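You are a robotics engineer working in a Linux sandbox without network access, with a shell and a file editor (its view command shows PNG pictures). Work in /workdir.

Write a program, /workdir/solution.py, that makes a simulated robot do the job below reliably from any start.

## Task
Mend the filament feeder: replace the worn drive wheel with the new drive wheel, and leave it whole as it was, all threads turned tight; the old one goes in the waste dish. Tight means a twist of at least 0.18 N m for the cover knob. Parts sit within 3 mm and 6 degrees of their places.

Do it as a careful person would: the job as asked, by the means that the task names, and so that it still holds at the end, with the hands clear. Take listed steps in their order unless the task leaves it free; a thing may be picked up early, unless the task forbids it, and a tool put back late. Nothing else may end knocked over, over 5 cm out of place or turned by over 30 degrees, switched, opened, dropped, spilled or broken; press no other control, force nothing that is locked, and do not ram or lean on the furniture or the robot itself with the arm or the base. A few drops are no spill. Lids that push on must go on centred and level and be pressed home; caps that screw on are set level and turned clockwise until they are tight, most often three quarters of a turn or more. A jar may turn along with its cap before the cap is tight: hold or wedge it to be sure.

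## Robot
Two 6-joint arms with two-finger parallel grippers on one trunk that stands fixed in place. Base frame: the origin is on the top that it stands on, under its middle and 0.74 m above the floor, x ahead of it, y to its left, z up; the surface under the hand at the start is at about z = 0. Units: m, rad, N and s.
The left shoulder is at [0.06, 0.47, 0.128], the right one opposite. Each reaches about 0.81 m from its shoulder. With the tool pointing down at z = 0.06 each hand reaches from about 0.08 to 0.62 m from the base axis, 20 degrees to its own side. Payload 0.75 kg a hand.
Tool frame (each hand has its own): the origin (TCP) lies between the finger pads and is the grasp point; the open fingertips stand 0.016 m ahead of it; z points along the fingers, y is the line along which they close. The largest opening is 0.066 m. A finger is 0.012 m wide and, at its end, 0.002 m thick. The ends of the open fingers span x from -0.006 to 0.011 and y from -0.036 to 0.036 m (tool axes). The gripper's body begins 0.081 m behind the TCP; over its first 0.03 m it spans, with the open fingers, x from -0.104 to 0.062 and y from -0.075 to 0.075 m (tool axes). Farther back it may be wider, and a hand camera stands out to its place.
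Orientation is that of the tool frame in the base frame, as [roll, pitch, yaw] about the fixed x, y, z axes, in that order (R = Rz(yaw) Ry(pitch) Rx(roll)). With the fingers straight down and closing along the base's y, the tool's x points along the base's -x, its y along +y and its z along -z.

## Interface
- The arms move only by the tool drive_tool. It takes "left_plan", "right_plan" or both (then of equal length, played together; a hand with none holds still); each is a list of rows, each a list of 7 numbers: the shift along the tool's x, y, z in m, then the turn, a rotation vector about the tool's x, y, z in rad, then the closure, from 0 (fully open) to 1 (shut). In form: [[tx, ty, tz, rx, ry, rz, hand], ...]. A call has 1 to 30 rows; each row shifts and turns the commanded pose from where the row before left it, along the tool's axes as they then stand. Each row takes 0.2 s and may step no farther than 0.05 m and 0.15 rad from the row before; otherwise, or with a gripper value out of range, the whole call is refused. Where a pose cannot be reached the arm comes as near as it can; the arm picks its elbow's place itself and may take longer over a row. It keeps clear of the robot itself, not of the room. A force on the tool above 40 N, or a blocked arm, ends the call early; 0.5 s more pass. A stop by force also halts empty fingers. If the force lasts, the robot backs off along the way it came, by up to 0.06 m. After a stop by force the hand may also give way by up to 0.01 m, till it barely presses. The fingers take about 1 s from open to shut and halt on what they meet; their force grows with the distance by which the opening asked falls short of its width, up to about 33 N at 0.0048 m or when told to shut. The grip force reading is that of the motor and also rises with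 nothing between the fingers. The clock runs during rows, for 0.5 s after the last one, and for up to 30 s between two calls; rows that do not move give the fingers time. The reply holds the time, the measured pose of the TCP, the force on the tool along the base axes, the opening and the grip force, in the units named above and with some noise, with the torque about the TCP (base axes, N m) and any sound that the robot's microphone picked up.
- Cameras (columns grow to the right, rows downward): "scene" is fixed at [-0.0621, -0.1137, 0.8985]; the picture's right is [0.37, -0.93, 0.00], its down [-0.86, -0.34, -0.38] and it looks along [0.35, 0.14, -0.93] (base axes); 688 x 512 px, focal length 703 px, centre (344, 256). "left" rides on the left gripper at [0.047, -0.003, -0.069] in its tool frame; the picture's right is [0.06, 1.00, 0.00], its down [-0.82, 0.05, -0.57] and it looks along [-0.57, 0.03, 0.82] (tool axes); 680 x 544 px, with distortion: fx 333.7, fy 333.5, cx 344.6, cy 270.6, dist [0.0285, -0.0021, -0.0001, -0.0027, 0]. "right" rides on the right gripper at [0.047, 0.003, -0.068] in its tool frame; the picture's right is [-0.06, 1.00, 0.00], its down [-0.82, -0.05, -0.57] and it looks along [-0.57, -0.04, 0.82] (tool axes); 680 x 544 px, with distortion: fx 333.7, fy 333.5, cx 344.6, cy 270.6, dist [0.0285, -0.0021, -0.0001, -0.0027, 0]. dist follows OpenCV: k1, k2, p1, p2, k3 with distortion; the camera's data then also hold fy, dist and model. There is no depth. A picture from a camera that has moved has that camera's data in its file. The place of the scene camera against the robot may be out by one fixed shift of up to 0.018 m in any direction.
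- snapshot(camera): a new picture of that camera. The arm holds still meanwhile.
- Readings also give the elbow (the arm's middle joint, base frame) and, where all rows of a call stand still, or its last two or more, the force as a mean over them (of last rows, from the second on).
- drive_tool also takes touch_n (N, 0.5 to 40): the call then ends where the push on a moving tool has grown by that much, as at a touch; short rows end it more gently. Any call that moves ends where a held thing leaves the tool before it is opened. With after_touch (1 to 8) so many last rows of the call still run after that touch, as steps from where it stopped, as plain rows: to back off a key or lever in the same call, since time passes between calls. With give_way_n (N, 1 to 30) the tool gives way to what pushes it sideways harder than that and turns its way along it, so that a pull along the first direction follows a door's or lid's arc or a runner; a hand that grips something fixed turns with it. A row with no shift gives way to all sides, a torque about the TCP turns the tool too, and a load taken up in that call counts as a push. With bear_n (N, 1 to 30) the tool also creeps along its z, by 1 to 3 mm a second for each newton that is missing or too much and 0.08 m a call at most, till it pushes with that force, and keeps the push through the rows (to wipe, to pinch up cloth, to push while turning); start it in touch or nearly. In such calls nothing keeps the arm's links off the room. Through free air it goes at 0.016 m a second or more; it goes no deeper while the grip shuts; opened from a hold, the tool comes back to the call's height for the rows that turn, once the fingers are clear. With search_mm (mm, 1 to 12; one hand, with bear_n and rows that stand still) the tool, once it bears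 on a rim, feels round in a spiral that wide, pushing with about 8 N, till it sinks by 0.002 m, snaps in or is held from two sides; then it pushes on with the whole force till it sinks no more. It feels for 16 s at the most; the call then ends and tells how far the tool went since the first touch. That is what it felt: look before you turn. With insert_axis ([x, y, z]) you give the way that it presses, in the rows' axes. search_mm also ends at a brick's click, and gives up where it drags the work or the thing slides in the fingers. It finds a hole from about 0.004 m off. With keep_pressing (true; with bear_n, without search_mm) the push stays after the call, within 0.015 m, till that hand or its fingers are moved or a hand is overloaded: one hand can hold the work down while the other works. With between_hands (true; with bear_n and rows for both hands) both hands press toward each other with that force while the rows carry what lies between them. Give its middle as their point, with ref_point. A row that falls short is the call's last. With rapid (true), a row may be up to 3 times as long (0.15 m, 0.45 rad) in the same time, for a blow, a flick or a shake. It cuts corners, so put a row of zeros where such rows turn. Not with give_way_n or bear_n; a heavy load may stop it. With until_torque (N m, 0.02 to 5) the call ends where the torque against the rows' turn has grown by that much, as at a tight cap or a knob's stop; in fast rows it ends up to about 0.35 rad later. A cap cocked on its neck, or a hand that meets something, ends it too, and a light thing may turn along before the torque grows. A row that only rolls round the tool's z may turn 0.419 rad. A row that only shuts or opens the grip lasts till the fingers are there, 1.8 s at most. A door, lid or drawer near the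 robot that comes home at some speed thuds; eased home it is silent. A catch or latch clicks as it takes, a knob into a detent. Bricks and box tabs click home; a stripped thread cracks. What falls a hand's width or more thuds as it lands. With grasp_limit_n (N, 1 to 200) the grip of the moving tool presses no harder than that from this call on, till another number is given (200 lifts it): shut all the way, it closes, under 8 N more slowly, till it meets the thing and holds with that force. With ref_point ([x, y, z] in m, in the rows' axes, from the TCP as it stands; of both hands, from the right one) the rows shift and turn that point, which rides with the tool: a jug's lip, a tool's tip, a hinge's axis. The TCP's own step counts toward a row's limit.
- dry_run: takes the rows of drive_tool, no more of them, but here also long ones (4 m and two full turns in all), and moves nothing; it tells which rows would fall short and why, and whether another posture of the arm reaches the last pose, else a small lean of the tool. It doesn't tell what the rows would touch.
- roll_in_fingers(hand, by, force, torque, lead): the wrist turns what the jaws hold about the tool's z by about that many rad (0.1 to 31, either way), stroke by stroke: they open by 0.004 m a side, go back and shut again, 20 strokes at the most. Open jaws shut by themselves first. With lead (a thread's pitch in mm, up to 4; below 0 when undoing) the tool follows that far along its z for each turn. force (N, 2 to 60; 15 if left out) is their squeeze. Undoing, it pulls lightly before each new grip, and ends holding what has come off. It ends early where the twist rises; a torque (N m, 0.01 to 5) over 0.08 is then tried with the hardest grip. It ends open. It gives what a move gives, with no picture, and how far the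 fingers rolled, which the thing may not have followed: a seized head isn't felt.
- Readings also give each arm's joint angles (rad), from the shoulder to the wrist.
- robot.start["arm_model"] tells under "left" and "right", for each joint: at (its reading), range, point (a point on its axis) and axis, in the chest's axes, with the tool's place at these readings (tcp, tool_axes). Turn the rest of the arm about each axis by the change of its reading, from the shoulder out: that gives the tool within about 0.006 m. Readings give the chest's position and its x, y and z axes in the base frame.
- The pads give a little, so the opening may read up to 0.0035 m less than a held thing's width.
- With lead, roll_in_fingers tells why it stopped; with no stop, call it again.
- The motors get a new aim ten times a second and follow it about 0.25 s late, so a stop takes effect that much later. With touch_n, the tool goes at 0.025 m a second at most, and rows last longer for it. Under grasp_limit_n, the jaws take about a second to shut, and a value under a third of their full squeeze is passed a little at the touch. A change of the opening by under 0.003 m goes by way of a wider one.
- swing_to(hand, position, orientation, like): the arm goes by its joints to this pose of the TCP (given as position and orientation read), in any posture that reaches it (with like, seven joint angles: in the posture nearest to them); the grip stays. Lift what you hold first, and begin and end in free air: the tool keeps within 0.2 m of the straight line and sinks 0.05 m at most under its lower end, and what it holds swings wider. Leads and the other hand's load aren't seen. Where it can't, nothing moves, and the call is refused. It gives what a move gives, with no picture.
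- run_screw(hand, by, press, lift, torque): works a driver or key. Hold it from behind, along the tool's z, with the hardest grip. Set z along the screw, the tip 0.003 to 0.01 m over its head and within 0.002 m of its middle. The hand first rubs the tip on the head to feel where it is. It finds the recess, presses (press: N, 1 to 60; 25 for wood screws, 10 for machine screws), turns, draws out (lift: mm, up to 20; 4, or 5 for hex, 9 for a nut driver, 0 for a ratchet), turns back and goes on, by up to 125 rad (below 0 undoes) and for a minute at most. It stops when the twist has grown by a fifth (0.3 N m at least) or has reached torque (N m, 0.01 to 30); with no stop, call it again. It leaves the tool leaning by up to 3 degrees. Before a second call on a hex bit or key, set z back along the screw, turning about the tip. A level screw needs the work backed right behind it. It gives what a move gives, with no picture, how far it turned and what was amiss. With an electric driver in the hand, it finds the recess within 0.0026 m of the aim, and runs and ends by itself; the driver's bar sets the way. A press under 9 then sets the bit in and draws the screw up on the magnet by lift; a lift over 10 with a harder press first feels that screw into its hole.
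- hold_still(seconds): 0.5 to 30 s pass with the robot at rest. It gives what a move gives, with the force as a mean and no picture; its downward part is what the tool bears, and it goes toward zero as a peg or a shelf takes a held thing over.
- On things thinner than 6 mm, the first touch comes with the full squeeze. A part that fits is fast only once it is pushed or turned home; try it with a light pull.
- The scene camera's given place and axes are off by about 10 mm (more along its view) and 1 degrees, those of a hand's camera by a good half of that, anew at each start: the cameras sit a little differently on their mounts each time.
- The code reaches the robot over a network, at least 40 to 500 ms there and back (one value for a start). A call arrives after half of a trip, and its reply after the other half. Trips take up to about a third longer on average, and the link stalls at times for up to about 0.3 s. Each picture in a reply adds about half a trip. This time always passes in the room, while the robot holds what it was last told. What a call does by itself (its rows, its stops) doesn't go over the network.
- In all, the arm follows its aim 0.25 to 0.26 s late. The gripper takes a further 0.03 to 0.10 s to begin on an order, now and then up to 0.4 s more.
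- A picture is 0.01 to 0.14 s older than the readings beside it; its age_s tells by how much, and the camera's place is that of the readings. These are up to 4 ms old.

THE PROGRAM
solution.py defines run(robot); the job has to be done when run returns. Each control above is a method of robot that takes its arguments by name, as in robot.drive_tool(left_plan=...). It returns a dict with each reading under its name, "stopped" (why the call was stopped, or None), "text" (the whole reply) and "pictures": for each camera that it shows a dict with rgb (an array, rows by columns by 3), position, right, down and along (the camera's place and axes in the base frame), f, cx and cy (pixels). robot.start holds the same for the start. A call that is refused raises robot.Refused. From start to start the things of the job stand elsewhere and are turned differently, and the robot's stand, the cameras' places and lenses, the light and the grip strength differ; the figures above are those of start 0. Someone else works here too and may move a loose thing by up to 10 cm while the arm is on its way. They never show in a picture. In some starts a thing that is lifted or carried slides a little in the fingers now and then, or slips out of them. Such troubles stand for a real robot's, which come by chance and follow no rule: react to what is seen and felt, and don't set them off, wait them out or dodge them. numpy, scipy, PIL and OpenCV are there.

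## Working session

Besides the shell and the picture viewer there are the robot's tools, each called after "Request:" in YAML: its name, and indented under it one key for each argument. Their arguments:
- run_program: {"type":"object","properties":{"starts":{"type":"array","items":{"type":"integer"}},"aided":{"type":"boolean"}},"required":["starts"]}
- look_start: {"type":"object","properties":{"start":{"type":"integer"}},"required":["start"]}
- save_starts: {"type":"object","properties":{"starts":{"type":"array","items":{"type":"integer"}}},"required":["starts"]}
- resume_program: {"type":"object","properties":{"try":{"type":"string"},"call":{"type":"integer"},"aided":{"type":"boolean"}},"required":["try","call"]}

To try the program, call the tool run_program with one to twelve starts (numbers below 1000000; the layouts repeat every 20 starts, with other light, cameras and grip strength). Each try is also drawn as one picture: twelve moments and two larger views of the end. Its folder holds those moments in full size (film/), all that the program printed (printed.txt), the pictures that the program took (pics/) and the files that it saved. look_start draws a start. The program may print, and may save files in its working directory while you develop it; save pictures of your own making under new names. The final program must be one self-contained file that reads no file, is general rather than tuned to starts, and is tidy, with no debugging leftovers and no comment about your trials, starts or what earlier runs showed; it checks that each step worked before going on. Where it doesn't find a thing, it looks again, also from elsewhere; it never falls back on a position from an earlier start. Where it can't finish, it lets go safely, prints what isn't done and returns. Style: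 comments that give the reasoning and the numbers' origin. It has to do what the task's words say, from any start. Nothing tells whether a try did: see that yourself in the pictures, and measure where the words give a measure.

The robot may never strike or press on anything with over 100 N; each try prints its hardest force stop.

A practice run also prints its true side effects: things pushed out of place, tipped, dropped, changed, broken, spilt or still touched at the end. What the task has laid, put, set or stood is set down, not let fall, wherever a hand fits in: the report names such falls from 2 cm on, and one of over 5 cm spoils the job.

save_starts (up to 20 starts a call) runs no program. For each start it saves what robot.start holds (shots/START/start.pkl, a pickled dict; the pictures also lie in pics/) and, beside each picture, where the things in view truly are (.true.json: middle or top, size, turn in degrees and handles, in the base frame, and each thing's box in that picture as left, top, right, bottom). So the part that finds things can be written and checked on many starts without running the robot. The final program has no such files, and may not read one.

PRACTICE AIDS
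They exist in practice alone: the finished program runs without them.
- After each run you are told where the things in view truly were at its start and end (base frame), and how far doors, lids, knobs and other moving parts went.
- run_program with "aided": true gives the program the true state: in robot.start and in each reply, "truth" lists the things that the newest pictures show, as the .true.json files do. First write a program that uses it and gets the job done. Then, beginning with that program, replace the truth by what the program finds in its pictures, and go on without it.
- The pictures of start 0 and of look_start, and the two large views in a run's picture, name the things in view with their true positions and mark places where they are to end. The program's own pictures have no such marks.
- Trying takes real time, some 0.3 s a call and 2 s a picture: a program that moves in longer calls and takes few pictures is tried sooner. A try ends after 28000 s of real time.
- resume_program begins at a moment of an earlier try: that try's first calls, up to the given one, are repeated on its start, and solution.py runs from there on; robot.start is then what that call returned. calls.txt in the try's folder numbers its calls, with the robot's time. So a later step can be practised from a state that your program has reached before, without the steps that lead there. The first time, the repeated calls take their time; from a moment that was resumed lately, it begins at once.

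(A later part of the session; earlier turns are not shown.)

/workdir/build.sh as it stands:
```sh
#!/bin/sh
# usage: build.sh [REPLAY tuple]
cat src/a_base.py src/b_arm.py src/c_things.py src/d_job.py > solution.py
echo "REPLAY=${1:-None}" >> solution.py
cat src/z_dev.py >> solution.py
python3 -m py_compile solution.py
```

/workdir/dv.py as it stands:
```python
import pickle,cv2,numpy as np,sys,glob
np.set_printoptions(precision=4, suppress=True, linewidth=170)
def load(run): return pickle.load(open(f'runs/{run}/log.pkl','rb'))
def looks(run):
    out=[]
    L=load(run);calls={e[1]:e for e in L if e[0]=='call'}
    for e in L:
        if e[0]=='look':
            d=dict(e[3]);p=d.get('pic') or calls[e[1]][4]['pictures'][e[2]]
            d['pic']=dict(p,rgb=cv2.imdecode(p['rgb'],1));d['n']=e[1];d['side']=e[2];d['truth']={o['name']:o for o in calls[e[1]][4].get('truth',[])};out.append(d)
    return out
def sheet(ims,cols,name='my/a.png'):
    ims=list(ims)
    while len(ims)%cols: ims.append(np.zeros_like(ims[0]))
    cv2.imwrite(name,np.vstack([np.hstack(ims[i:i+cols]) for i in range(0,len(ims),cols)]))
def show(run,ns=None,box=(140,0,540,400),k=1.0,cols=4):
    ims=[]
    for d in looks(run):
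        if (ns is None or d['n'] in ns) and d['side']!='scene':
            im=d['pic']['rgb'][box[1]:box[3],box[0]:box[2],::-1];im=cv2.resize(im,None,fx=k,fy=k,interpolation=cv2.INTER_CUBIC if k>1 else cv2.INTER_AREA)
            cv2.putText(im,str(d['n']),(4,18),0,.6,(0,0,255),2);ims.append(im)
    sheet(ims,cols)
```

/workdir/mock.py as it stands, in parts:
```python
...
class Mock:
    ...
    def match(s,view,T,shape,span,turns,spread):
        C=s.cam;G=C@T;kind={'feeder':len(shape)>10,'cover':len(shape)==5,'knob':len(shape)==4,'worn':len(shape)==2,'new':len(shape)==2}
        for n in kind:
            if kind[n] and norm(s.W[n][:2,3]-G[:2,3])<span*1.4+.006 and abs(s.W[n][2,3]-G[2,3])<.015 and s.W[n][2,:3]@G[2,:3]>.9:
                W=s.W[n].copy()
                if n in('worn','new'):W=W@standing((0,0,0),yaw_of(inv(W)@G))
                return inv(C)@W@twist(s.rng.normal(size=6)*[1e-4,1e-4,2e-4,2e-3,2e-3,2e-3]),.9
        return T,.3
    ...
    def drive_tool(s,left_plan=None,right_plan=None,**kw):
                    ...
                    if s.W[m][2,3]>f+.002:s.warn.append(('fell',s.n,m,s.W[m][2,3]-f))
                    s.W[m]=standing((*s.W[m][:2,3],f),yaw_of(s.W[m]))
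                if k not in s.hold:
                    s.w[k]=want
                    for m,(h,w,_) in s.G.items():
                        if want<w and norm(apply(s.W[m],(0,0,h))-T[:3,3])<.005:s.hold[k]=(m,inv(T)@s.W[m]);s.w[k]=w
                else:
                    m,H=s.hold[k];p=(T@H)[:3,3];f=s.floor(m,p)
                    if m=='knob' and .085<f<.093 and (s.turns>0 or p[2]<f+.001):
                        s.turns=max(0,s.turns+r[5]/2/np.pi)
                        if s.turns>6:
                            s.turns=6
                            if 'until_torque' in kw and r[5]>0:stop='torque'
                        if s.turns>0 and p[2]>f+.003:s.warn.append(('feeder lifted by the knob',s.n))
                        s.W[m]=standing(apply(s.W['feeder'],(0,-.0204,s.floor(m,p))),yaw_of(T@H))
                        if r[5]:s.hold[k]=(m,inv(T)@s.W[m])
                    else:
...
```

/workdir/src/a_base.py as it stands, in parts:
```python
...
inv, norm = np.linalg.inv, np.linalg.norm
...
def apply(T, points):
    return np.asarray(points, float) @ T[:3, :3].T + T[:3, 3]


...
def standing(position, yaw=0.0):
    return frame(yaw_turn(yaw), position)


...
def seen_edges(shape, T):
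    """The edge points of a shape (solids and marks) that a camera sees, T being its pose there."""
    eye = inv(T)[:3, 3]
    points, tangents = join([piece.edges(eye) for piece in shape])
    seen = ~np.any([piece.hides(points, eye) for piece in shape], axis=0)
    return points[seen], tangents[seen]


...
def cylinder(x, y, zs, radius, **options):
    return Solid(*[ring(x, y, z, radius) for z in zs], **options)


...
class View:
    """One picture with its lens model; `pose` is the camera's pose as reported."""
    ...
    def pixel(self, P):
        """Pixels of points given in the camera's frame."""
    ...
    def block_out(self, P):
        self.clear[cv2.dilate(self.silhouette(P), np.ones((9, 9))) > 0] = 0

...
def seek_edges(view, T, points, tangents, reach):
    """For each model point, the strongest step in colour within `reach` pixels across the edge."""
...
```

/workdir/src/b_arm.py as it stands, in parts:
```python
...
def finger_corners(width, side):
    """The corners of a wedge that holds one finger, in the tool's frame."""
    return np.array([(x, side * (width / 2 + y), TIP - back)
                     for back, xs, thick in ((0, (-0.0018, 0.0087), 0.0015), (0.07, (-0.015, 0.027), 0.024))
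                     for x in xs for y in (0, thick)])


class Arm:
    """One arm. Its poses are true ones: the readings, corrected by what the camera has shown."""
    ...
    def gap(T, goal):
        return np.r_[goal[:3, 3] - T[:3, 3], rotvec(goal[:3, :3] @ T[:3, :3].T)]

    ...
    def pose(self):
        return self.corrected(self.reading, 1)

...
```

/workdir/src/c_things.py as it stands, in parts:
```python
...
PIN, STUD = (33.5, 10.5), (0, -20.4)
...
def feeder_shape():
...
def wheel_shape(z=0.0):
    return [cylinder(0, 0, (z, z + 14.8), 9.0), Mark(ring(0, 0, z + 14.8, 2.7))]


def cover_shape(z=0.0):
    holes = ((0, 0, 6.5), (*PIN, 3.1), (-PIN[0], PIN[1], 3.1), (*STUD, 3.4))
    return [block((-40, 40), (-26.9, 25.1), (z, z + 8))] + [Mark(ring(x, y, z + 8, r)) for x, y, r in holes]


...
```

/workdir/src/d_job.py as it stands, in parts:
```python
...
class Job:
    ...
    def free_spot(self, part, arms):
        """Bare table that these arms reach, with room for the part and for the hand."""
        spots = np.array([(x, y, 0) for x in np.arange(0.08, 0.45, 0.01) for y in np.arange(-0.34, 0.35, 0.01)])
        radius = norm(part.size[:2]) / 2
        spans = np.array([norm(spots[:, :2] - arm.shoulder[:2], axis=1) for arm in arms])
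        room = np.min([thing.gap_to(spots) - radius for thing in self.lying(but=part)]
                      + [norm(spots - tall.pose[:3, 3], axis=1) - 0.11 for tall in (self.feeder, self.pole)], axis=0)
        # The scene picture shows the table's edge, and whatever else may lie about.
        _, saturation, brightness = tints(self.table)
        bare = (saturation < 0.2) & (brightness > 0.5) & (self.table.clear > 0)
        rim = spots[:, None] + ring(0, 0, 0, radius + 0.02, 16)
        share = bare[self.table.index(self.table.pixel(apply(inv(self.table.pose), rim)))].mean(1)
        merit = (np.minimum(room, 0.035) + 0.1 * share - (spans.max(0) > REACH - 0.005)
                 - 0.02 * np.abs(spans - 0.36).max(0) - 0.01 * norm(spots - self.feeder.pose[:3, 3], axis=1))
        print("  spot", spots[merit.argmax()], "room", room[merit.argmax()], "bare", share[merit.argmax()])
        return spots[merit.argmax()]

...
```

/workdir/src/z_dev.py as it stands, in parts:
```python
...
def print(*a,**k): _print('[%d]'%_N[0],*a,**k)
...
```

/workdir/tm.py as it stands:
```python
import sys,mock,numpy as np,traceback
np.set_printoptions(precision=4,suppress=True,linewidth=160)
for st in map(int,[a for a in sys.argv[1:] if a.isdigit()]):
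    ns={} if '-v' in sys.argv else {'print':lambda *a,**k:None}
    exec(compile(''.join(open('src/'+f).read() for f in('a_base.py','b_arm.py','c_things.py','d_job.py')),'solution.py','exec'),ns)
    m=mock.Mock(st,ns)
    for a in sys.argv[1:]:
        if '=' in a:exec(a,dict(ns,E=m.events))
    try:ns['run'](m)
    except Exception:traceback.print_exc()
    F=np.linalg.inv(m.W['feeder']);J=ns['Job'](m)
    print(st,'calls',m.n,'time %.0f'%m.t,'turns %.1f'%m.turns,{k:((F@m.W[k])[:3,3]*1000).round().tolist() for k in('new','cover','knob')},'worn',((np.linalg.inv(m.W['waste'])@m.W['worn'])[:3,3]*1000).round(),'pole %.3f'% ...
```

```bash
cd /workdir && python3 - <<'E'
s=open('mock.py').read()
s=s.replace("(s.turns>0 or p[2]<f+.001):","(s.turns>0 or (p[2]<f+.001 and r[5]>.1 and not r[:5].any())):")
open('mock.py','w').write(s)
s=open('src/d_job.py').read()
s=s.replace("- 0.02 * np.abs(spans - 0.36).max(0) - 0.01 * norm(spots - self.feeder.pose[:3, 3], axis=1))","- 0.03 * np.abs(spans - 0.36).max(0) - 0.03 * norm(spots - self.feeder.pose[:3, 3], axis=1))")
s=s.replace("np.arange(0.08, 0.45, 0.01) for y","np.arange(0.1, 0.4, 0.01) for y")
open('src/d_job.py','w').write(s)
E
time python3 tm.py 0 1 2 3 4 5 6 7 8 9 10 11 12 13 14 15 16 17 18 19 2>&1 | cut -c1-250
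```

```text
0 calls 438 time 582 turns 6.0 {'new': [-0.0, 0.0, 60.0], 'cover': [-0.0, 0.0, 78.0], 'knob': [0.0, -20.0, 86.0]} worn [0. 1. 4.] pole 0.025 []
1 calls 409 time 554 turns 6.0 {'new': [0.0, -0.0, 60.0], 'cover': [-0.0, -0.0, 78.0], 'knob': [0.0, -20.0, 86.0]} worn [ 0. -0.  4.] pole 0.022 []
2 calls 411 time 553 turns 6.0 {'new': [-0.0, 0.0, 60.0], 'cover': [-0.0, -0.0, 78.0], 'knob': [0.0, -20.0, 86.0]} worn [0. 1. 4.] pole 0.023 []
3 calls 411 time 539 turns 6.0 {'new': [-0.0, -0.0, 60.0], 'cover': [-0.0, -0.0, 78.0], 'knob': [0.0, -20.0, 86.0]} worn [-1.  1.  4.] pole 0.044 []
4 calls 409 time 547 turns 6.0 {'new': [0.0, -0.0, 60.0], 'cover': [0.0, 0.0, 78.0], 'knob': [-0.0, -20.0, 86.0]} worn [ 1. -1.  4.] pole 0.028 []
5 calls 417 time 551 turns 6.0 {'new': [-0.0, -0.0, 60.0], 'cover': [-0.0, -0.0, 78.0], 'knob': [-0.0, -20.0, 86.0]} worn [-0.  1.  4.] pole 0.030 []
6 calls 440 time 584 turns 6.0 {'new': [-0.0, -0.0, 60.0], 'cover': [0.0, 0.0, 78.0], 'knob': [0.0, -20.0, 86.0]} worn [ 0. -1.  4.] pole 0.027 []
7 calls 412 time 552 turns 6.0 {'new': [-1.0, 0.0, 60.0], 'cover': [-0.0, 0.0, 78.0], 'knob': [0.0, -20.0, 86.0]} worn [0. 1. 4.] pole 0.032 []
8 calls 420 time 565 turns 6.0 {'new': [-0.0, 0.0, 60.0], 'cover': [-0.0, 0.0, 78.0], 'knob': [0.0, -20.0, 86.0]} worn [1. 1. 4.] pole 0.003 []
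9 calls 412 time 537 turns 6.0 {'new': [-0.0, -0.0, 60.0], 'cover': [-0.0, 1.0, 78.0], 'knob': [0.0, -20.0, 86.0]} worn [-1.  0.  4.] pole 0.029 []
10 calls 446 time 589 turns 6.0 {'new': [-0.0, -0.0, 60.0], 'cover': [0.0, 0.0, 78.0], 'knob': [0.0, -20.0, 86.0]} worn [1. 1. 4.] pole 0.022 []
11 calls 438 time 579 turns 6.0 {'new': [0.0, -0.0, 60.0], 'cover': [0.0, -1.0, 78.0], 'knob': [0.0, -20.0, 86.0]} worn [ 0. -0.  4.] pole 0.053 []
12 calls 404 time 545 turns 6.0 {'new': [0.0, 0.0, 60.0], 'cover': [0.0, 0.0, 78.0], 'knob': [0.0, -20.0, 86.0]} worn [-1. -1.  4.] pole 0.023 []
13 calls 435 time 583 turns 6.0 {'new': [-0.0, -0.0, 60.0], 'cover': [0.0, 0.0, 78.0], 'knob': [-0.0, -20.0, 86.0]} worn [1. 1. 4.] pole 0.019 []
14 calls 416 time 549 turns 6.0 {'new': [0.0, 0.0, 60.0], 'cover': [-0.0, -0.0, 78.0], 'knob': [0.0, -20.0, 86.0]} worn [1. 1. 4.] pole 0.027 []
15 calls 417 time 550 turns 6.0 {'new': [0.0, -0.0, 60.0], 'cover': [0.0, -0.0, 78.0], 'knob': [-0.0, -20.0, 86.0]} worn [-1.  1.  4.] pole 0.026 []
16 calls 408 time 543 turns 6.0 {'new': [-0.0, -0.0, 60.0], 'cover': [0.0, 0.0, 78.0], 'knob': [0.0, -20.0, 86.0]} worn [-1. -0.  4.] pole 0.023 []
17 calls 410 time 545 turns 6.0 {'new': [-0.0, 0.0, 60.0], 'cover': [-1.0, -0.0, 78.0], 'knob': [-0.0, -20.0, 86.0]} worn [-0. -0.  4.] pole 0.020 []
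18 calls 401 time 540 turns 6.0 {'new': [0.0, 0.0, 60.0], 'cover': [-0.0, -0.0, 78.0], 'knob': [0.0, -20.0, 86.0]} worn [0. 1. 4.] pole 0.045 []
19 calls 441 time 593 turns 6.0 {'new': [0.0, -0.0, 60.0], 'cover': [0.0, 0.0, 78.0], 'knob': [-0.0, -20.0, 86.0]} worn [ 0. -2.  4.] pole 0.066 []
real	2m30.919s
user	1m44.961s
sys	0m4.584s
```

```bash
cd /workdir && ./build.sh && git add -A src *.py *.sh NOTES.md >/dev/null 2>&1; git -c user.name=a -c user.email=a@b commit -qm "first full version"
```

```text
bash: git: command not found
```

Request:
run_program:
  starts: [2,1]
  aided: true

```text
start 2: the program crashed; ended at 323 s after 226 calls; force stops 0; side effects: none; picture: runs/012_start2/film.png
truly, at the start (base frame, m): filament feeder middle [0.209, -0.031, 0.05], turned 59.0 degrees; new drive wheel middle [0.064, 0.184, 0.008], turned 18.0 degrees; feeder cover middle [0.21, -0.031, 0.082], turned 59.0 degrees; cover knob middle [0.226, -0.042, 0.092], turned 59.0 degrees; worn drive wheel middle [0.209, -0.031, 0.068], turned 59.0 degrees; waste top [0.192, -0.23, 0.004], turned 87.0 degrees; waste dish middle [0.192, -0.23, 0.011], turned 87.0 degrees; spares dish middle [0.213, 0.242, 0.007], turned 97.0 degrees
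truly, at the end (base frame, m): filament feeder middle [0.211, -0.031, 0.05], turned 60.0 degrees; new drive wheel middle [0.064, 0.184, 0.008], turned 18.0 degrees; feeder cover middle [0.321, -0.131, 0.004], turned 48.0 degrees; cover knob middle [0.1, -0.134, 0.007], turned 38.0 degrees; worn drive wheel middle [0.196, -0.225, 0.012], turned -90.0 degrees; waste top [0.193, -0.229, 0.004], turned 87.0 degrees; spares dish middle [0.213, 0.242, 0.007], turned 97.0 degrees; waste dish middle [0.193, -0.229, 0.011], turned 87.0 degrees
70]   sight feeder 0.83 [ 0.943   0.0551 -0.0979  0.1329 -0.1498 -0.0978]
[171]   spot [ 0.32 -0.13  0.  ] room 0.03515729620612756 bare 1.0
[175]   in hand cover 0.95 [-0.0194 -0.016  -0.0157  0.16    0.029   0.0296]
[182]   set down True [ 0.3211 -0.1279  0.0006]
[191]   sight feeder 0.77 [-0.9756 -0.0928  1.1925  0.4333 -0.1338 -0.1784]
[193]   sight feeder 0.74 [-0.039   0.6362  0.2964  0.1886 -0.0949  0.0062]
[195]   sight feeder 0.69 [-0.0419  0.2457 -0.1787  0.0611  0.1507  0.0128]
[196]   grasp miss [-0.2437  0.4902  1.6561  0.2243  0.0037  0.0635]
[198]   width 0.0167
[199]   pulled [-0.2    -0.1     2.9     5.1267  0.4937  0.9905] 0.0167 [2.6, 4.9, -3.6]
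[200]   in hand worn wheel 0.67 [-0.0011 -0.2967  0.1813  0.4237  0.8449 -0.1053]
[200]   sight feeder 0.65 [-0.0986 -0.1561 -0.4531  0.1213 -0.1425 -0.0152]
[201]   pulled [-0.6     0.      7.4538  0.9807 -0.4633 -1.0032] 0.0167 [0.1, -0.9, -5.9]
[202]   in hand worn wheel 0.74 [-0.5666 -0.0438  0.5762 -0.1724 -0.5723  0.0799]
[202]   sight feeder 0.70 [-0.1305 -0.0878 -0.0612 -0.3378  0.1253  0.0319]
[203]   pulled [-0.1    -0.5    22.9157  2.2934 -2.3046  0.9871] 0.0167 [-1.1, -0.4, -6.7]
[204]   in hand worn wheel 0.80 [ 0.4197  0.1219 -0.405  -0.303   0.5905 -0.1648]
[204]   sight feeder 0.72 [ 0.2443 -0.7619  0.2379 -0.0931 -0.0269  0.0601]
[208]   in hand worn wheel 0.85 [-0.1346 -0.0676  0.1777  0.2088  0.2186  0.2   ]
[211]   in hand worn wheel 0.83 [ 0.1242  0.1559 -0.2959 -0.5113 -0.3687 -0.313 ]
[218]   set down True [ 0.1971 -0.2223  0.0036]
[226]   sight new wheel 1.00 [-0.7703 -3.7716 -9.9823 -9.9954  0.1689  0.7361]
[226]   sight new wheel 1.00 [  0.0748  -3.1777 -10.3856  -9.8398   0.4549  -0.9593]
Traceback (most recent call last):
  File "solution.py", line 1186, in run
    try: _run(_Spy(robot))
         ~~~~^^^^^^^^^^^^^
  File "solution.py", line 1141, in run
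    Job(robot).mend()
    ~~~~~~~~~~~~~~~^^
  File "solution.py", line 1131, in mend
    self.pick_up(self.new, arm or main)
    ~~~~~~~~~~~~^^^^^^^^^^^^^^^^^^^^^^^
  File "solution.py", line 930, in pick_up
    self.seek(part, arm)
    ~~~~~~~~~^^^^^^^^^^^
  File "solution.py", line 870, in seek
    raise Trouble(f"the {part.name} is not where it was")
<run_path>.Trouble: the new wheel is not where it was

start 1: the program crashed; ended at 275 s after 180 calls; force stops 0; side effects: none; picture: runs/012_start1/film.png
truly, at the start (base frame, m): filament feeder middle [0.211, -0.014, 0.05], turned 120.0 degrees; new drive wheel middle [0.227, 0.134, 0.008], turned 85.0 degrees; feeder cover middle [0.212, -0.013, 0.082], turned 120.0 degrees; cover knob middle [0.228, -0.004, 0.092], turned 120.0 degrees; worn drive wheel middle [0.211, -0.014, 0.068], turned 120.0 degrees; waste top [0.269, -0.185, 0.004], turned 72.0 degrees; waste dish middle [0.269, -0.185, 0.011], turned 72.0 degrees; spares dish middle [0.325, 0.2, 0.007], turned 67.0 degrees
truly, at the end (base frame, m): filament feeder middle [0.213, -0.014, 0.05], turned 122.0 degrees; new drive wheel middle [0.227, 0.134, 0.008], turned 85.0 degrees; feeder cover middle [0.214, -0.014, 0.082], turned 122.0 degrees; cover knob middle [0.097, -0.114, 0.007], turned 103.0 degrees; worn drive wheel middle [0.213, -0.014, 0.068], turned 122.0 degrees; waste top [0.269, -0.185, 0.004], turned 72.0 degrees; waste dish middle [0.269, -0.185, 0.011], turned 72.0 degrees; spares dish middle [0.325, 0.2, 0.007], turned 67.0 degrees
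0.294   0.6619 -1.2241 -0.1623]
[138]   knob 0.94 [-0.0122 -1.1151  4.6848] 35.06175820828169
[142]   centred [0.1039 0.3264 1.1045 0.3366 0.0742 0.    ]
[144] stroke 15 0.0253 [0.1 0.3 0.5] [ 1.  -0.8  1.1] [0.25, -0.01, -0.03]
[147]   sight feeder 0.71 [ 1.512   0.8638 -0.4912  0.7276 -1.2406  0.0899]
[147]   knob 0.64 [-0.0327 -2.3834  4.3918] 0.9326684234892159
[151]   centred [ 0.5724  0.28   -1.1006 -0.0016 -0.0576 -0.2579]
[152]   width 0.0253
[153]   pulled [-0.1     0.      3.1    -3.7542  1.5    -1.9975] 0.0253 [-2.2, -6.2, -3.6]
[154]   in hand knob 0.99 [-1.1658 -0.369  -0.6352  2.0274  2.7388  2.1684]
[154]   sight feeder 0.70 [ 0.3867 -0.1887 -0.3387  0.0252 -0.1582 -0.1396]
[155]   pulled [ 0.      0.5     5.6841 -2.285   3.4728 -1.0597] 0.0253 [0.9, -0.7, -5.0]
[156]   in hand knob 0.99 [ 0.0059 -0.0028 -0.0013 -0.0014  0.0169  0.019 ]
[156]   sight feeder 0.71 [ 0.5948  0.4811  2.4716  0.0212 -0.1552  0.095 ]
[157]   pulled [-1.      0.4    18.6603 -3.5083  4.2271 -0.9839] 0.0253 [-0.1, -0.5, -5.4]
[158]   in hand knob 0.97 [-0.0429  0.0246  0.049  -0.1151 -0.0415 -0.0464]
[158]   sight feeder 0.67 [ 1.0217  0.1025  0.4423  0.6688 -1.5935  0.115 ]
[159]   spot [ 0.1  -0.12  0.  ] room 0.037628893588130805 bare 1.0
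[163]   in hand knob 0.88 [ 0.0108 -0.0126  0.1191 -0.0525  0.0522  0.0723]
[171]   set down True [ 0.0992 -0.1199 -0.0038]
[180]   sight feeder 0.50 [-0.4045 -1.1688 -3.4358  0.7548 -0.2164 -0.1938]
[180]   sight feeder 0.50 [-0.4045 -1.1688 -3.4358  0.7548 -0.2164 -0.1938]
Traceback (most recent call last):
  File "solution.py", line 1186, in run
    try: _run(_Spy(robot))
         ~~~~^^^^^^^^^^^^^
  File "solution.py", line 1141, in run
    Job(robot).mend()
    ~~~~~~~~~~~~~~~^^
  File "solution.py", line 1118, in mend
    self.take_off(self.cover)
    ~~~~~~~~~~~~~^^^^^^^^^^^^
  File "solution.py", line 918, in take_off
    self.close_on(part, heading, measure)
    ~~~~~~~~~~~~~^^^^^^^^^^^^^^^^^^^^^^^^
  File "solution.py", line 888, in close_on
    measure()
    ~~~~~~~^^
  File "solution.py", line 913, in measure
    self.check_feeder()
    ~~~~~~~~~~~~~~~~~^^
  File "solution.py", line 853, in check_feeder
    raise Trouble("the feeder is not where it was")
<run_path>.Trouble: the feeder is not where it was
```

```bash
cd /workdir; cut -c1-150 runs/012_start2/printed.txt | head -130
```

```text
[2] mount True [-0.0033  0.0016 -0.0013  0.0011  0.     -0.0018]
[4] mount True [ 0.0091  0.0036 -0.0062  0.0004  0.0003 -0.0005]
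[7]   sight feeder 0.76 [ 1.4962  8.1428  1.0251 -0.3513 -0.244  -0.5921]
[7] scene shift [0.0009 0.009  0.    ]
[12]   sight feeder 0.70 [ 2.0436 -0.2179  0.8746  0.0411 -0.7382 -0.147 ]
[12]   knob 0.98 [-0.0753  0.058   0.0046] 7.067831577004064
[14]   sight feeder 0.71 [-0.9193 -0.0156 -1.0309  0.0184  0.0061  0.1932]
[14]   knob 0.97 [-0.11    0.0479 -0.1638] 7.011093602405995
[16]   sight feeder 0.72 [ 0.0651  0.0757 -0.1803  0.0236 -0.0599  0.0434]
[16]   knob 0.97 [-0.1047 -0.0332 -0.2271] 7.035470194647383
[17]   sight feeder 0.72 [ 0.1192  0.2041  0.3089  0.0488 -0.0114 -0.0129]
[17]   knob 0.97 [-0.1167 -0.0275 -0.2008] 7.051552224740364
[21]   centred [ 0.5449  0.3455  0.1278  0.2521 -0.0517 -0.2223]
[23] stroke 0 0.0253 [-0.1 -0.5  0.5] [-1.   0.2  0.9] [-0.21, 0.16, -0.07]
[26]   sight feeder 0.74 [ 0.1518 -0.1585 -0.378  -0.0764  0.1067  0.4929]
[26]   knob 0.98 [-0.1007  0.024   0.2624] 34.723017523572715
[27]   centred [ 0.2005 -0.2924 -0.5366 -0.1533  0.0084 -0.43  ]
[29] stroke 1 0.0251 [-0.2  0.2  0.1] [-0.4  0.4  0.4] [0.36, -0.1, -0.04]
[32]   sight feeder 0.78 [ 0.2571  0.0282  0.0438  0.0394 -0.0782 -0.1162]
[32]   knob 0.94 [-0.0744 -0.0329  0.7473] 34.42879419888374
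[34]   centred [-0.1909 -0.1123 -1.084   0.0672  0.2183  0.2556]
[36] stroke 2 0.0251 [-0.1  0.1 -0.3] [-0.6  0.4  0.2] [0.39, 0.0, -0.06]
[39]   sight feeder 0.77 [-0.0747  0.0397  0.0814  0.0448 -0.0291  0.0547]
[39]   knob 0.94 [-0.0962 -0.0908  1.1649] 33.73074737411253
[40]   centred [-0.0733 -0.187  -0.1838  0.0966 -0.1049 -0.4821]
[42] stroke 3 0.0251 [0.1 0.  0.1] [-0.4  0.1  0.5] [0.0, 0.2, -0.04]
[45]   sight feeder 0.76 [ 0.2041 -0.0548  0.1452  0.0068 -0.0164 -0.1918]
[45]   knob 0.96 [-0.0659 -0.063   1.6806] 33.78125637085303
[49]   centred [ 0.1886  0.8393  0.2517  0.072  -0.0145  0.2223]
[51] stroke 4 0.0251 [-0.2 -0.9 -0.3] [-0.3 -0.9  0.2] [0.29, 0.01, -0.05]
[54]   sight feeder 0.77 [ 0.0622 -0.3729 -0.4639 -0.0701 -0.0215  0.12  ]
[54]   knob 0.97 [-0.1154 -0.0458  2.2235] 33.26622084993794
[54]   centred [-0.055  -0.1573  0.2531 -0.0881  0.0514  0.1025]
[56] stroke 5 0.0251 [0.1 0.3 0.4] [-0.3  0.5  0.9] [0.36, 0.0, -0.05]
[59]   sight feeder 0.76 [-0.0282  0.0551  0.2909  0.016  -0.0005 -0.1332]
[59]   knob 0.97 [-0.0818 -0.0648  2.6905] 33.14323159635423
[59]   centred [-0.1013  0.2589  0.1979 -0.1025  0.0514  0.3497]
[61] stroke 6 0.0251 [ 0.  -0.1  0.1] [ 0.1 -0.2  0.5] [-0.15, 0.05, -0.06]
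[64]   sight feeder 0.76 [ 0.2916 -0.017  -0.0844  0.0376  0.0225 -0.0983]
[64]   knob 0.98 [-0.0662 -0.0438  3.189 ] 32.739170882324
[64]   centred [ 0.1827  0.3772 -0.8024 -0.0409 -0.0181  0.1631]
[66] stroke 7 0.0251 [-0.1 -0.2 -0.1] [-0.5 -0.1  0.3] [0.51, -0.14, -0.07]
[69]   sight feeder 0.75 [ 0.0214 -0.289  -0.0924 -0.0395 -0.0249 -0.1027]
[69]   knob 0.98 [-0.0921 -0.0587  3.7015] 32.33855448658746
[70]   centred [ 0.1273  0.3229  0.0628  0.051  -0.1446  0.1523]
[72] stroke 8 0.0251 [-0.2  0.   0.2] [-0.4 -0.3  1. ] [-0.07, 0.18, -0.08]
[75]   sight feeder 0.76 [-0.2706 -0.0622  0.0181 -0.0145  0.1235 -0.1882]
[75]   knob 0.98 [-0.0683  0.0113  4.2742] 32.04075576297638
[79]   centred [ 1.3908  1.0147  1.4068  0.2868 -0.1865 -0.059 ]
[81] stroke 9 0.0253 [ 0.9 -0.9 -0.2] [-1.6  0.4  0.1] [0.19, 0.0, 0.0]
[84]   sight feeder 0.71 [ 1.2346  0.0408  0.0606 -0.1034  0.063   1.0303]
[84]   knob 0.97 [-0.3291  0.0129  4.7536] 32.357610968860634
[88]   centred [-0.3548  0.655   0.1687 -0.0287 -0.1102 -0.1207]
[90] stroke 10 0.0251 [-0.5 -0.4 -2.5] [ 0.4 -1.1 -2.1] [-0.1, -0.08, -0.02]
[93]   sight feeder 0.73 [-0.2618 -0.0948  0.1109  0.0115  0.0158 -0.0045]
[93]   knob 0.97 [-0.2681  0.0909  5.3751] 32.55132294227442
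[95]   centred [ 0.0776  0.173   0.0435 -0.0535  0.0053 -0.1162]
[97] stroke 11 0.0251 [0.4 0.  0.1] [-0.1  0.   0.5] [-0.03, 0.05, -0.03]
[100]   sight feeder 0.70 [ 0.4368  0.1855 -0.1459  0.0103  0.1184  0.099 ]
[100]   knob 0.97 [-0.439   0.063   5.8196] 32.28112978877619
[104]   centred [ 0.7903  0.8771 -0.1155  0.1536 -0.2124 -0.329 ]
[106] stroke 12 0.0251 [-0.6 -1.  -0.3] [-1.7 -0.4 -0.2] [0.21, -0.12, 0.0]
[109]   sight feeder 0.72 [ 0.1145 -0.0798  0.0597 -0.0589 -0.1234  0.0387]
[109]   knob 0.98 [-0.4364 -0.0024  5.8629] 32.99322074442155
[110]   centred [ 0.1093 -0.0697 -0.2685  0.0385 -0.072   0.0311]
[112] stroke 13 0.0251 [0.2 0.3 0. ] [-0.3  0.5  0.1] [0.21, -0.06, 0.0]
[115]   sight feeder 0.73 [ 0.5128  0.1302 -0.0541 -0.0605  0.0936  0.2257]
[115]   knob 0.96 [-0.5504  0.1043  5.9074] 32.7145309097354
[119]   centred [-0.7273 -1.0886 -2.0388 -0.3528  0.1    -0.0808]
[121] stroke 14 0.0251 [0.1 0.8 0.3] [0.4 0.9 0.8] [0.1, 0.02, -0.05]
[124]   sight feeder 0.71 [-0.1266 -0.3324  0.127   0.0803 -0.1211 -0.0167]
[124]   knob 0.96 [-0.2753 -0.3013  5.8835] 33.33840432681216
[125]   centred [ 0.0379  0.0054 -0.466  -0.2479 -0.0493 -0.3492]
[127] stroke 15 0.0251 [-0.4 -0.1  0.2] [-0.5  0.   0.3] [0.15, 0.02, -0.02]
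[130]   sight feeder 0.73 [-0.3269  0.2312 -0.1742 -0.0384  0.0549  0.019 ]
[130]   knob 0.98 [-0.531  -0.268   5.8363] 32.69977161588021
[130]   centred [ 0.0539  0.1932  0.1658  0.0259 -0.0228 -0.3678]
[131]   width 0.0251
[132]   pulled [ 0.     -0.7     4.6     3.9182 -3.9766  0.9935] 0.0251 [2.0, 4.7, -3.2]
[133]   in hand knob 0.96 [-0.1048 -0.207  -0.1942 -0.1536  0.0552 -0.3075]
[133]   sight feeder 0.72 [ 0.0938 -0.036  -0.1181 -0.0218  0.0419 -0.0227]
[134]   pulled [-0.5    -2.2     7.8267 -4.0624 -0.9169  0.9936] 0.0251 [-2.6, -6.8, -4.3]
[135]   in hand knob 0.97 [-0.0316 -0.0336  0.0323  0.1474 -0.0036  0.0624]
[135]   sight feeder 0.71 [-0.0767 -0.2143  0.503  -0.0201  0.0681 -0.0753]
[136]   pulled [ -0.8     -2.5     17.4395 -12.5759   7.4027   1.0334] 0.0251 [-2.1, -6.2, -4.7]
[137]   in hand knob 0.93 [ 0.0973  0.0413 -0.0965 -0.0919  0.1799 -0.0563]
[137]   sight feeder 0.71 [-0.5522  0.2049 -1.1283  0.0587  0.2568  0.0661]
[138]   spot [ 0.1  -0.13  0.  ] room 0.04051011949751114 bare 1.0
[142]   in hand knob 0.94 [-0.2373  0.0007  0.1444 -0.0535 -0.7101 -0.0746]
[148]   set down True [ 0.0999 -0.1296  0.0009]
[157]   sight feeder 0.80 [-0.0031  0.2759  1.1389 -0.0866  0.2    -0.0132]
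[159]   sight feeder 0.76 [-0.3268  0.0105  0.2835  0.0202 -0.0026  0.0287]
[161]   sight feeder 0.74 [-0.0112  0.0647  0.1057  0.0038 -0.0248 -0.0099]
[162]   grasp miss [-0.347   0.6861  0.8325  0.088   0.1176 -0.0464]
[164]   width 0.0513
[165]   pulled [ 0.     -0.4     2.3    -1.5218 -2.5769 -1.9978] 0.0513 [1.0, -1.2, -5.5]
[166]   in hand cover 0.89 [ 0.0843 -0.1394  0.596   0.279  -0.7029 -0.1328]
[166]   sight feeder 0.73 [-0.3324  0.0146 -1.4108 -0.4199  0.4035  0.2608]
[167]   pulled [-0.3    -0.4     9.7067  1.6233  0.9589 -1.9796] 0.0513 [-2.2, -6.2, -5.0]
[168]   in hand cover 0.88 [-0.0004  0.0038 -0.0016 -0.0272  0.0311  0.0018]
[168]   sight feeder 0.80 [-0.2366 -0.0015 -0.1329 -0.0951  0.0563  0.0686]
[169]   pulled [-0.1    -0.7    29.6374  1.2749 -3.4917 -1.9877] 0.0513 [0.7, -0.8, -5.3]
[170]   in hand cover 0.88 [ 0.0019  0.002  -0.0048 -0.025   0.0189  0.0021]
[170]   sight feeder 0.83 [ 0.943   0.0551 -0.0979  0.1329 -0.1498 -0.0978]
[171]   spot [ 0.32 -0.13  0.  ] room 0.03515729620612756 bare 1.0
[175]   in hand cover 0.95 [-0.0194 -0.016  -0.0157  0.16    0.029   0.0296]
[182]   set down True [ 0.3211 -0.1279  0.0006]
[191]   sight feeder 0.77 [-0.9756 -0.0928  1.1925  0.4333 -0.1338 -0.1784]
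[193]   sight feeder 0.74 [-0.039   0.6362  0.2964  0.1886 -0.0949  0.0062]
[195]   sight feeder 0.69 [-0.0419  0.2457 -0.1787  0.0611  0.1507  0.0128]
[196]   grasp miss [-0.2437  0.4902  1.6561  0.2243  0.0037  0.0635]
[198]   width 0.0167
[199]   pulled [-0.2    -0.1     2.9     5.1267  0.4937  0.9905] 0.0167 [2.6, 4.9, -3.6]
[200]   in hand worn wheel 0.67 [-0.0011 -0.2967  0.1813  0.4237  0.8449 -0.1053]
[200]   sight feeder 0.65 [-0.0986 -0.1561 -0.4531  0.1213 -0.1425 -0.0152]
[201]   pulled [-0.6     0.      7.4538  0.9807 -0.4633 -1.0032] 0.0167 [0.1, -0.9, -5.9]
[202]   in hand worn wheel 0.74 [-0.5666 -0.0438  0.5762 -0.1724 -0.5723  0.0799]
[202]   sight feeder 0.70 [-0.1305 -0.0878 -0.0612 -0.3378  0.1253  0.0319]
[203]   pulled [-0.1    -0.5    22.9157  2.2934 -2.3046  0.9871] 0.0167 [-1.1, -0.4, -6.7]
[204]   in hand worn wheel 0.80 [ 0.4197  0.1219 -0.405  -0.303   0.5905 -0.1648]
[204]   sight feeder 0.72 [ 0.2443 -0.7619  0.2379 -0.0931 -0.0269  0.0601]
[208]   in hand worn wheel 0.85 [-0.1346 -0.0676  0.1777  0.2088  0.2186  0.2   ]
[211]   in hand worn wheel 0.83 [ 0.1242  0.1559 -0.2959 -0.5113 -0.3687 -0.313 ]
[218]   set down True [ 0.1971 -0.2223  0.0036]
[226]   sight new wheel 1.00 [-0.7703 -3.7716 -9.9823 -9.9954  0.1689  0.7361]
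[226]   sight new wheel 1.00 [  0.0748  -3.1777 -10.3856  -9.8398   0.4549  -0.9593]
Traceback (most recent call last):
```

```bash
cd /workdir && cut -c1-150 runs/012_start1/printed.txt | grep -E "knob|stroke|mount|shift" | head -60; python3 -c "
from dv import *
ims=[]
for r,ns in(('012_start2',(13,17,197,200,211,226)),('012_start1',(18,147,158,180))):
    D=looks(r);print([d['n'] for d in D])
    for d in D:
        if d['n'] in ns:
            im=cv2.resize(d['pic']['rgb'][...,::-1],None,fx=.62,fy=.62,interpolation=cv2.INTER_AREA);cv2.putText(im,r[-1]+':'+str(d['n']),(4,18),0,.6,(0,0,255),2);ims.append(im)
sheet(ims,4)"
```

```text
[2] mount True [ 0.0009 -0.0011  0.0033  0.0028  0.     -0.0041]
[4] mount True [-0.0019  0.0016  0.0028  0.0005 -0.0002 -0.0013]
[7] scene shift [ 0.0079 -0.0049  0.    ]
[12]   knob 0.99 [-0.0523 -0.0175 -0.0574] 7.14157783932187
[14]   knob 0.99 [-0.0999 -0.0401 -0.159 ] 7.082759028778394
[16]   knob 0.99 [-0.0817 -0.034  -0.1394] 7.122128486928414
[17]   knob 1.00 [-0.0977 -0.0288 -0.1635] 7.130178815808278
[21] stroke 0 0.0256 [ 0.2  0.2 -0.3] [-0.3  0.4 -0.1] [-0.06, 0.07, -0.01]
[24]   knob 1.00 [-0.0612 -0.0072  0.3562] 5.171233476941496
[30] stroke 1 0.0256 [-0.1 -0.2 -0.1] [-0.1 -0.5  0.2] [0.02, 0.13, -0.05]
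[33]   knob 1.00 [-0.0478 -0.0279  0.8773] 4.1147043945649395
[35] stroke 2 0.0253 [0.2 0.2 0.1] [ 0.6 -0.2  0.5] [-0.22, 0.26, -0.05]
[38]   knob 0.97 [-0.0566 -0.04    1.3595] 1.5633650664965004
[43] stroke 3 0.025 [0.6 0.8 0.1] [-0.1  1.2  0.7] [-0.04, 0.16, -0.06]
[46]   knob 0.98 [-0.0363 -0.0042  1.8878] 35.01405739028799
[51] stroke 4 0.025 [0.1 0.1 0. ] [-0.1  0.2  0.4] [-0.4, 0.32, -0.06]
[54]   knob 0.98 [-0.0067 -0.0776  2.3446] 34.57349667926573
[56] stroke 5 0.025 [0.1 0.3 0.2] [-0.1  0.4  0.4] [0.0, 0.12, -0.06]
[59]   knob 1.00 [-0.0163 -0.0736  2.8361] 34.12656351550264
[65] stroke 6 0.025 [-0.4 -1.5  0.3] [ 2.1 -2.6  0.6] [-0.37, 0.31, -0.06]
[68]   knob 1.00 [0.017  0.0343 3.3481] 31.43860851533055
[73] stroke 7 0.0253 [ 0.4  0.5 -0.3] [ 0.5  0.4 -0.1] [-0.19, 0.26, -0.05]
[76]   knob 1.00 [ 0.066  -0.0747  3.8318] 31.887001585330104
[82] stroke 8 0.0253 [ 0.1 -0.6 -0.1] [-2.1  0.5  0. ] [-0.05, 0.16, -0.05]
[85]   knob 1.00 [0.0876 0.0586 4.379 ] 32.38440768754075
[91] stroke 9 0.0253 [0. 0. 0.] [-1.8  1.   0.2] [0.23, 0.14, -0.04]
[94]   knob 1.00 [ 0.0263 -0.0259  4.7422] 32.8989541853027
[99] stroke 10 0.025 [ 0.2 -0.1 -0.1] [-0.6  0.4  0. ] [-0.2, 0.21, -0.06]
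[102]   knob 1.00 [ 0.0289 -0.0787  5.1607] 33.42012033037602
[108] stroke 11 0.025 [-0.2 -0.8 -0.3] [ 0.2 -1.  -0.1] [-0.2, 0.11, -0.06]
[111]   knob 1.00 [ 0.0889 -0.1815  5.5872] 33.428985469334435
[117] stroke 12 0.025 [-0.5 -0.2 -0.1] [ 0.2 -0.4  0.6] [0.11, -0.09, -0.04]
[120]   knob 1.00 [ 0.1658 -0.0585  5.469 ] 33.240692887818184
[126] stroke 13 0.0253 [-0.3  0.3  0.4] [0.5 0.  1.6] [-0.04, 0.06, -0.04]
[129]   knob 1.00 [ 0.2469 -0.4534  5.1798] 33.09286714384645
[135] stroke 14 0.0253 [-0.1  0.2  0.3] [ 1.8 -0.5  1. ] [0.1, -0.12, -0.02]
[138]   knob 0.94 [-0.0122 -1.1151  4.6848] 35.06175820828169
[144] stroke 15 0.0253 [0.1 0.3 0.5] [ 1.  -0.8  1.1] [0.25, -0.01, -0.03]
[147]   knob 0.64 [-0.0327 -2.3834  4.3918] 0.9326684234892159
[154]   in hand knob 0.99 [-1.1658 -0.369  -0.6352  2.0274  2.7388  2.1684]
[156]   in hand knob 0.99 [ 0.0059 -0.0028 -0.0013 -0.0014  0.0169  0.019 ]
[158]   in hand knob 0.97 [-0.0429  0.0246  0.049  -0.1151 -0.0415 -0.0464]
[163]   in hand knob 0.88 [ 0.0108 -0.0126  0.1191 -0.0525  0.0522  0.0723]
[2, 4, 7, 12, 14, 16, 17, 26, 32, 39, 45, 54, 59, 64, 69, 75, 84, 93, 100, 109, 115, 124, 130, 133, 135, 137, 142, 152, 157, 159, 161, 163, 166, 168, 170, 175, 186, 191, 193, 195, 197, 200, 202, 204, 208, 211, 222, 226]
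[2, 4, 7, 12, 14, 16, 17, 24, 33, 38, 46, 54, 59, 68, 76, 85, 94, 102, 111, 120, 129, 138, 147, 154, 156, 158, 163, 175, 180]
```

View /workdir/my/a.png

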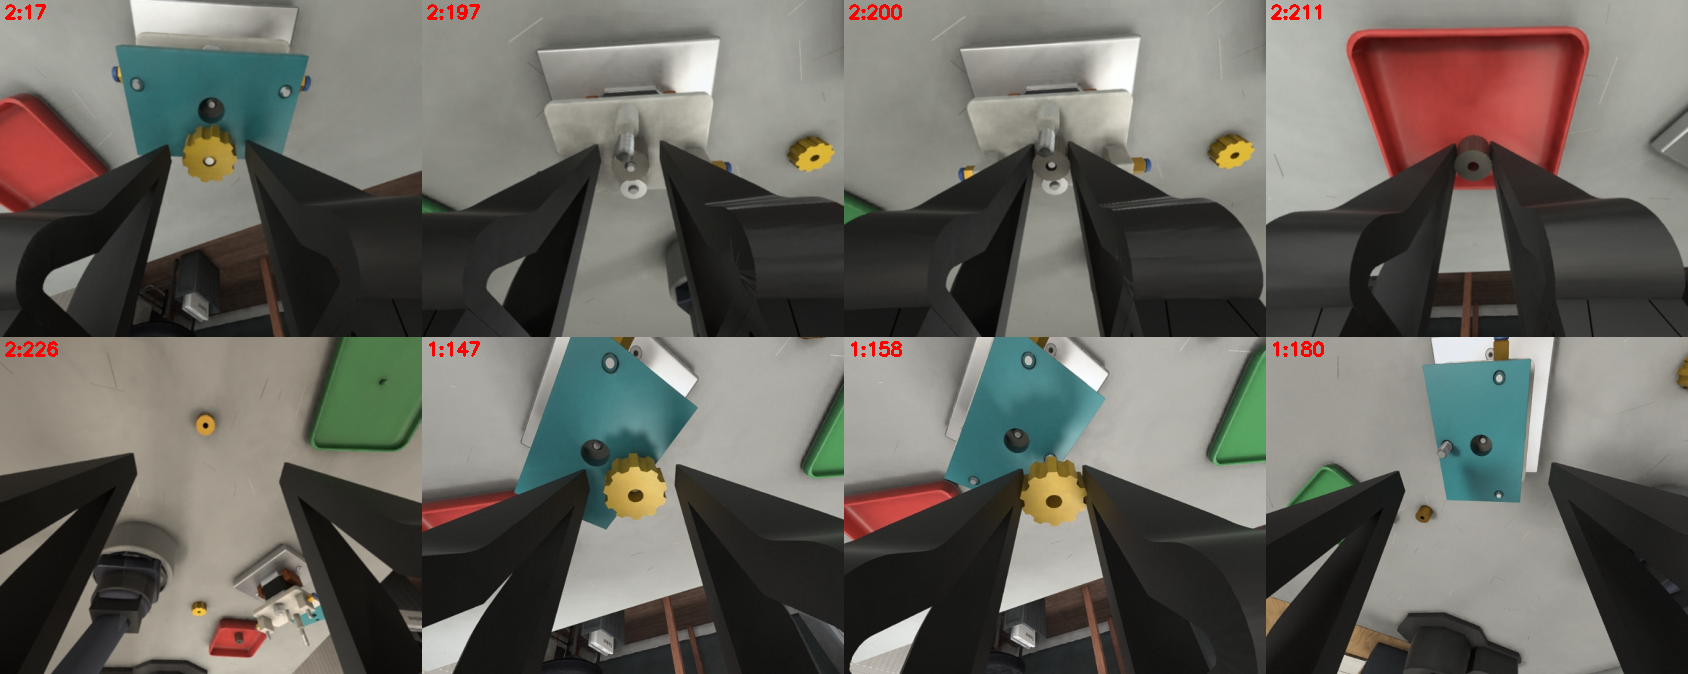

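```bash
cd /workdir && grep "sight feeder" runs/012_start1/printed.txt | cut -c1-120; cat > tv.py <<'E'
from dv import *
import time
for f in('a_base','b_arm','c_things','d_job'):exec(open(f'src/{f}.py').read())
def draw(v,T,shape,k=1.2,box=(0,0,680,544),im=None):
    im=v.img.clip(0,255).astype(np.uint8)[...,::-1].copy();im[v.clear==0,0]=120
    im=cv2.resize(im[box[1]:box[3],box[0]:box[2]],None,fx=k,fy=k,interpolation=cv2.INTER_CUBIC)
    pts,tg=seen_edges(shape,T);found,across,strength=seek_edges(v,T,pts,tg,2);P=v.pixel(apply(T,pts))
    ok=(strength>5)&(np.abs(((P-found)*across).sum(1))<1)
    for p,o in zip(P,ok):
        cv2.circle(im,tuple(np.round(((p-box[:2]+.5)*k-.5)*16).astype(int)),14,(0,200,0) if o else (0,0,255),-1,cv2.LINE_AA,4)
    return im
def view(d,mask=True):
    v=View(d['pic'])
    if mask:
        for s in(-1,1):v.block_out(apply(inv(d['mount']),finger_corners(d['width'],s)))
    return v
def true_pose(run,n,name):
    o=None
    for e in load(run):
        if e[0]=='call' and e[1]<=n:
            for t in e[4].get('truth',[]):
                if t['name']==name:o=t
    return standing((*o['centre'][:2],o['foot_top_z'][0]),np.radians(o['yaw']))
B=feeder_shape();SH=dict(o=B,w=B+wheel_shape(60.3),wc=B+wheel_shape(60.3)+cover_shape(78));SH['wck']=SH['wc']+[cylinder(*STUD,(86,105),14.5,drawn=False)]
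U=[1e3,1e3,1e3,57.3,57.3,57.3]
E
cat > t5.py <<'E'
from tv import *
ims=[]
for run,n,st in(('012_start1',17,'wck'),('012_start1',147,'wck'),('012_start1',180,'wc'),('012_start2',197,'w')):
    d={d['n']:d for d in looks(run)}[n];v=view(d);F=true_pose(run,n,'filament feeder');C=d['reading']@d['mount']
    T,sh=match(v,inv(C)@F,SH[st],.02,np.radians([-4,0,4]),[.02]*3+[.2]*3);print(run,n,sh,Arm.gap(F,C@T)*U,Arm.gap(d['reading'],d['pose'])*U)
    ims.append(draw(v,T,SH[st],1.7,(100,0,600,380)))
sheet(ims,2)
E
python3 t5.py
```

```text
[7]   sight feeder 0.88 [ 3.1248 -5.9403  0.2702 -0.4548  1.998  -2.2471]
[12]   sight feeder 0.98 [-0.1139  2.5918  0.3671  0.7522 -0.1491  0.004 ]
[14]   sight feeder 0.96 [ 0.14   -0.4349  0.0568 -0.0414 -0.0075  0.0562]
[16]   sight feeder 0.95 [ 0.1591  0.396   0.0664  0.0466 -0.0859 -0.1312]
[17]   sight feeder 0.94 [ 0.0635  0.2241  0.4593  0.0505 -0.0108 -0.0047]
[24]   sight feeder 0.91 [-0.2032 -0.2362 -0.5006 -0.0361  0.0661  0.0339]
[33]   sight feeder 0.95 [-0.2812 -0.0771 -0.0209 -0.0444  0.1309  0.177 ]
[38]   sight feeder 0.97 [ 0.2014 -0.2126 -0.2835 -0.0176  0.0029 -0.0795]
[46]   sight feeder 0.96 [ 0.1161  0.209   0.1142  0.0083 -0.0033  0.2236]
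[54]   sight feeder 0.95 [ 0.6438  0.24    0.0089  0.2193 -0.4988 -0.1423]
[59]   sight feeder 0.93 [-0.558  -0.1152  0.1374 -0.1495  0.3259 -0.0217]
[68]   sight feeder 0.95 [ 1.5576 -0.4727 -0.2601 -0.0466  0.0601  1.5325]
[76]   sight feeder 0.95 [ 0.5831  0.6695  0.3677  0.3013 -0.3589 -0.106 ]
[85]   sight feeder 0.93 [-0.0631 -0.2279 -0.48   -0.0381  0.0898  0.1038]
[94]   sight feeder 0.94 [ 0.2852  0.3723  0.098   0.1054 -0.1601  0.1246]
[102]   sight feeder 0.93 [ 0.226   0.0147  0.0953  0.0597 -0.1685 -0.0096]
[111]   sight feeder 0.90 [ 0.7426  0.4769 -0.1142  0.2794 -0.4042  0.1615]
[120]   sight feeder 0.86 [ 0.1794 -0.0909 -0.0574  0.0215 -0.244   0.0615]
[129]   sight feeder 0.77 [ 1.5429  0.4734 -0.1082  0.5027 -0.6195  0.0334]
[138]   sight feeder 0.77 [ 1.3132  1.1501 -0.294   0.6619 -1.2241 -0.1623]
[147]   sight feeder 0.71 [ 1.512   0.8638 -0.4912  0.7276 -1.2406  0.0899]
[154]   sight feeder 0.70 [ 0.3867 -0.1887 -0.3387  0.0252 -0.1582 -0.1396]
[156]   sight feeder 0.71 [ 0.5948  0.4811  2.4716  0.0212 -0.1552  0.095 ]
[158]   sight feeder 0.67 [ 1.0217  0.1025  0.4423  0.6688 -1.5935  0.115 ]
[180]   sight feeder 0.50 [-0.4045 -1.1688 -3.4358  0.7548 -0.2164 -0.1938]
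[180]   sight feeder 0.50 [-0.4045 -1.1688 -3.4358  0.7548 -0.2164 -0.1938]
012_start1 17 0.924924924924925 [-1.7135 -1.6004  1.9689  0.9336  1.     -1.7973] [ 0.      0.     -1.0823 -0.4281 -1.788  -0.    ]
012_start1 147 0.9117647058823529 [-3.2936 -2.8954  1.0353  0.3031  2.0333 -1.7129] [ 0.      0.     -1.5107 -2.3149  1.2435  0.    ]
012_start1 180 0.7532467532467533 [-3.677  -5.548   0.1428 -0.6345  1.8809 -1.8665] [ 0.      0.     -4.8323 -3.8941  4.2682 -0.    ]
012_start2 197 0.6809453471196455 [ 0.7372  1.8555  1.2213 -0.1207 -0.1076 -0.0828] [ 0.      0.     -1.1439  0.1751  0.0991  0.    ]
```

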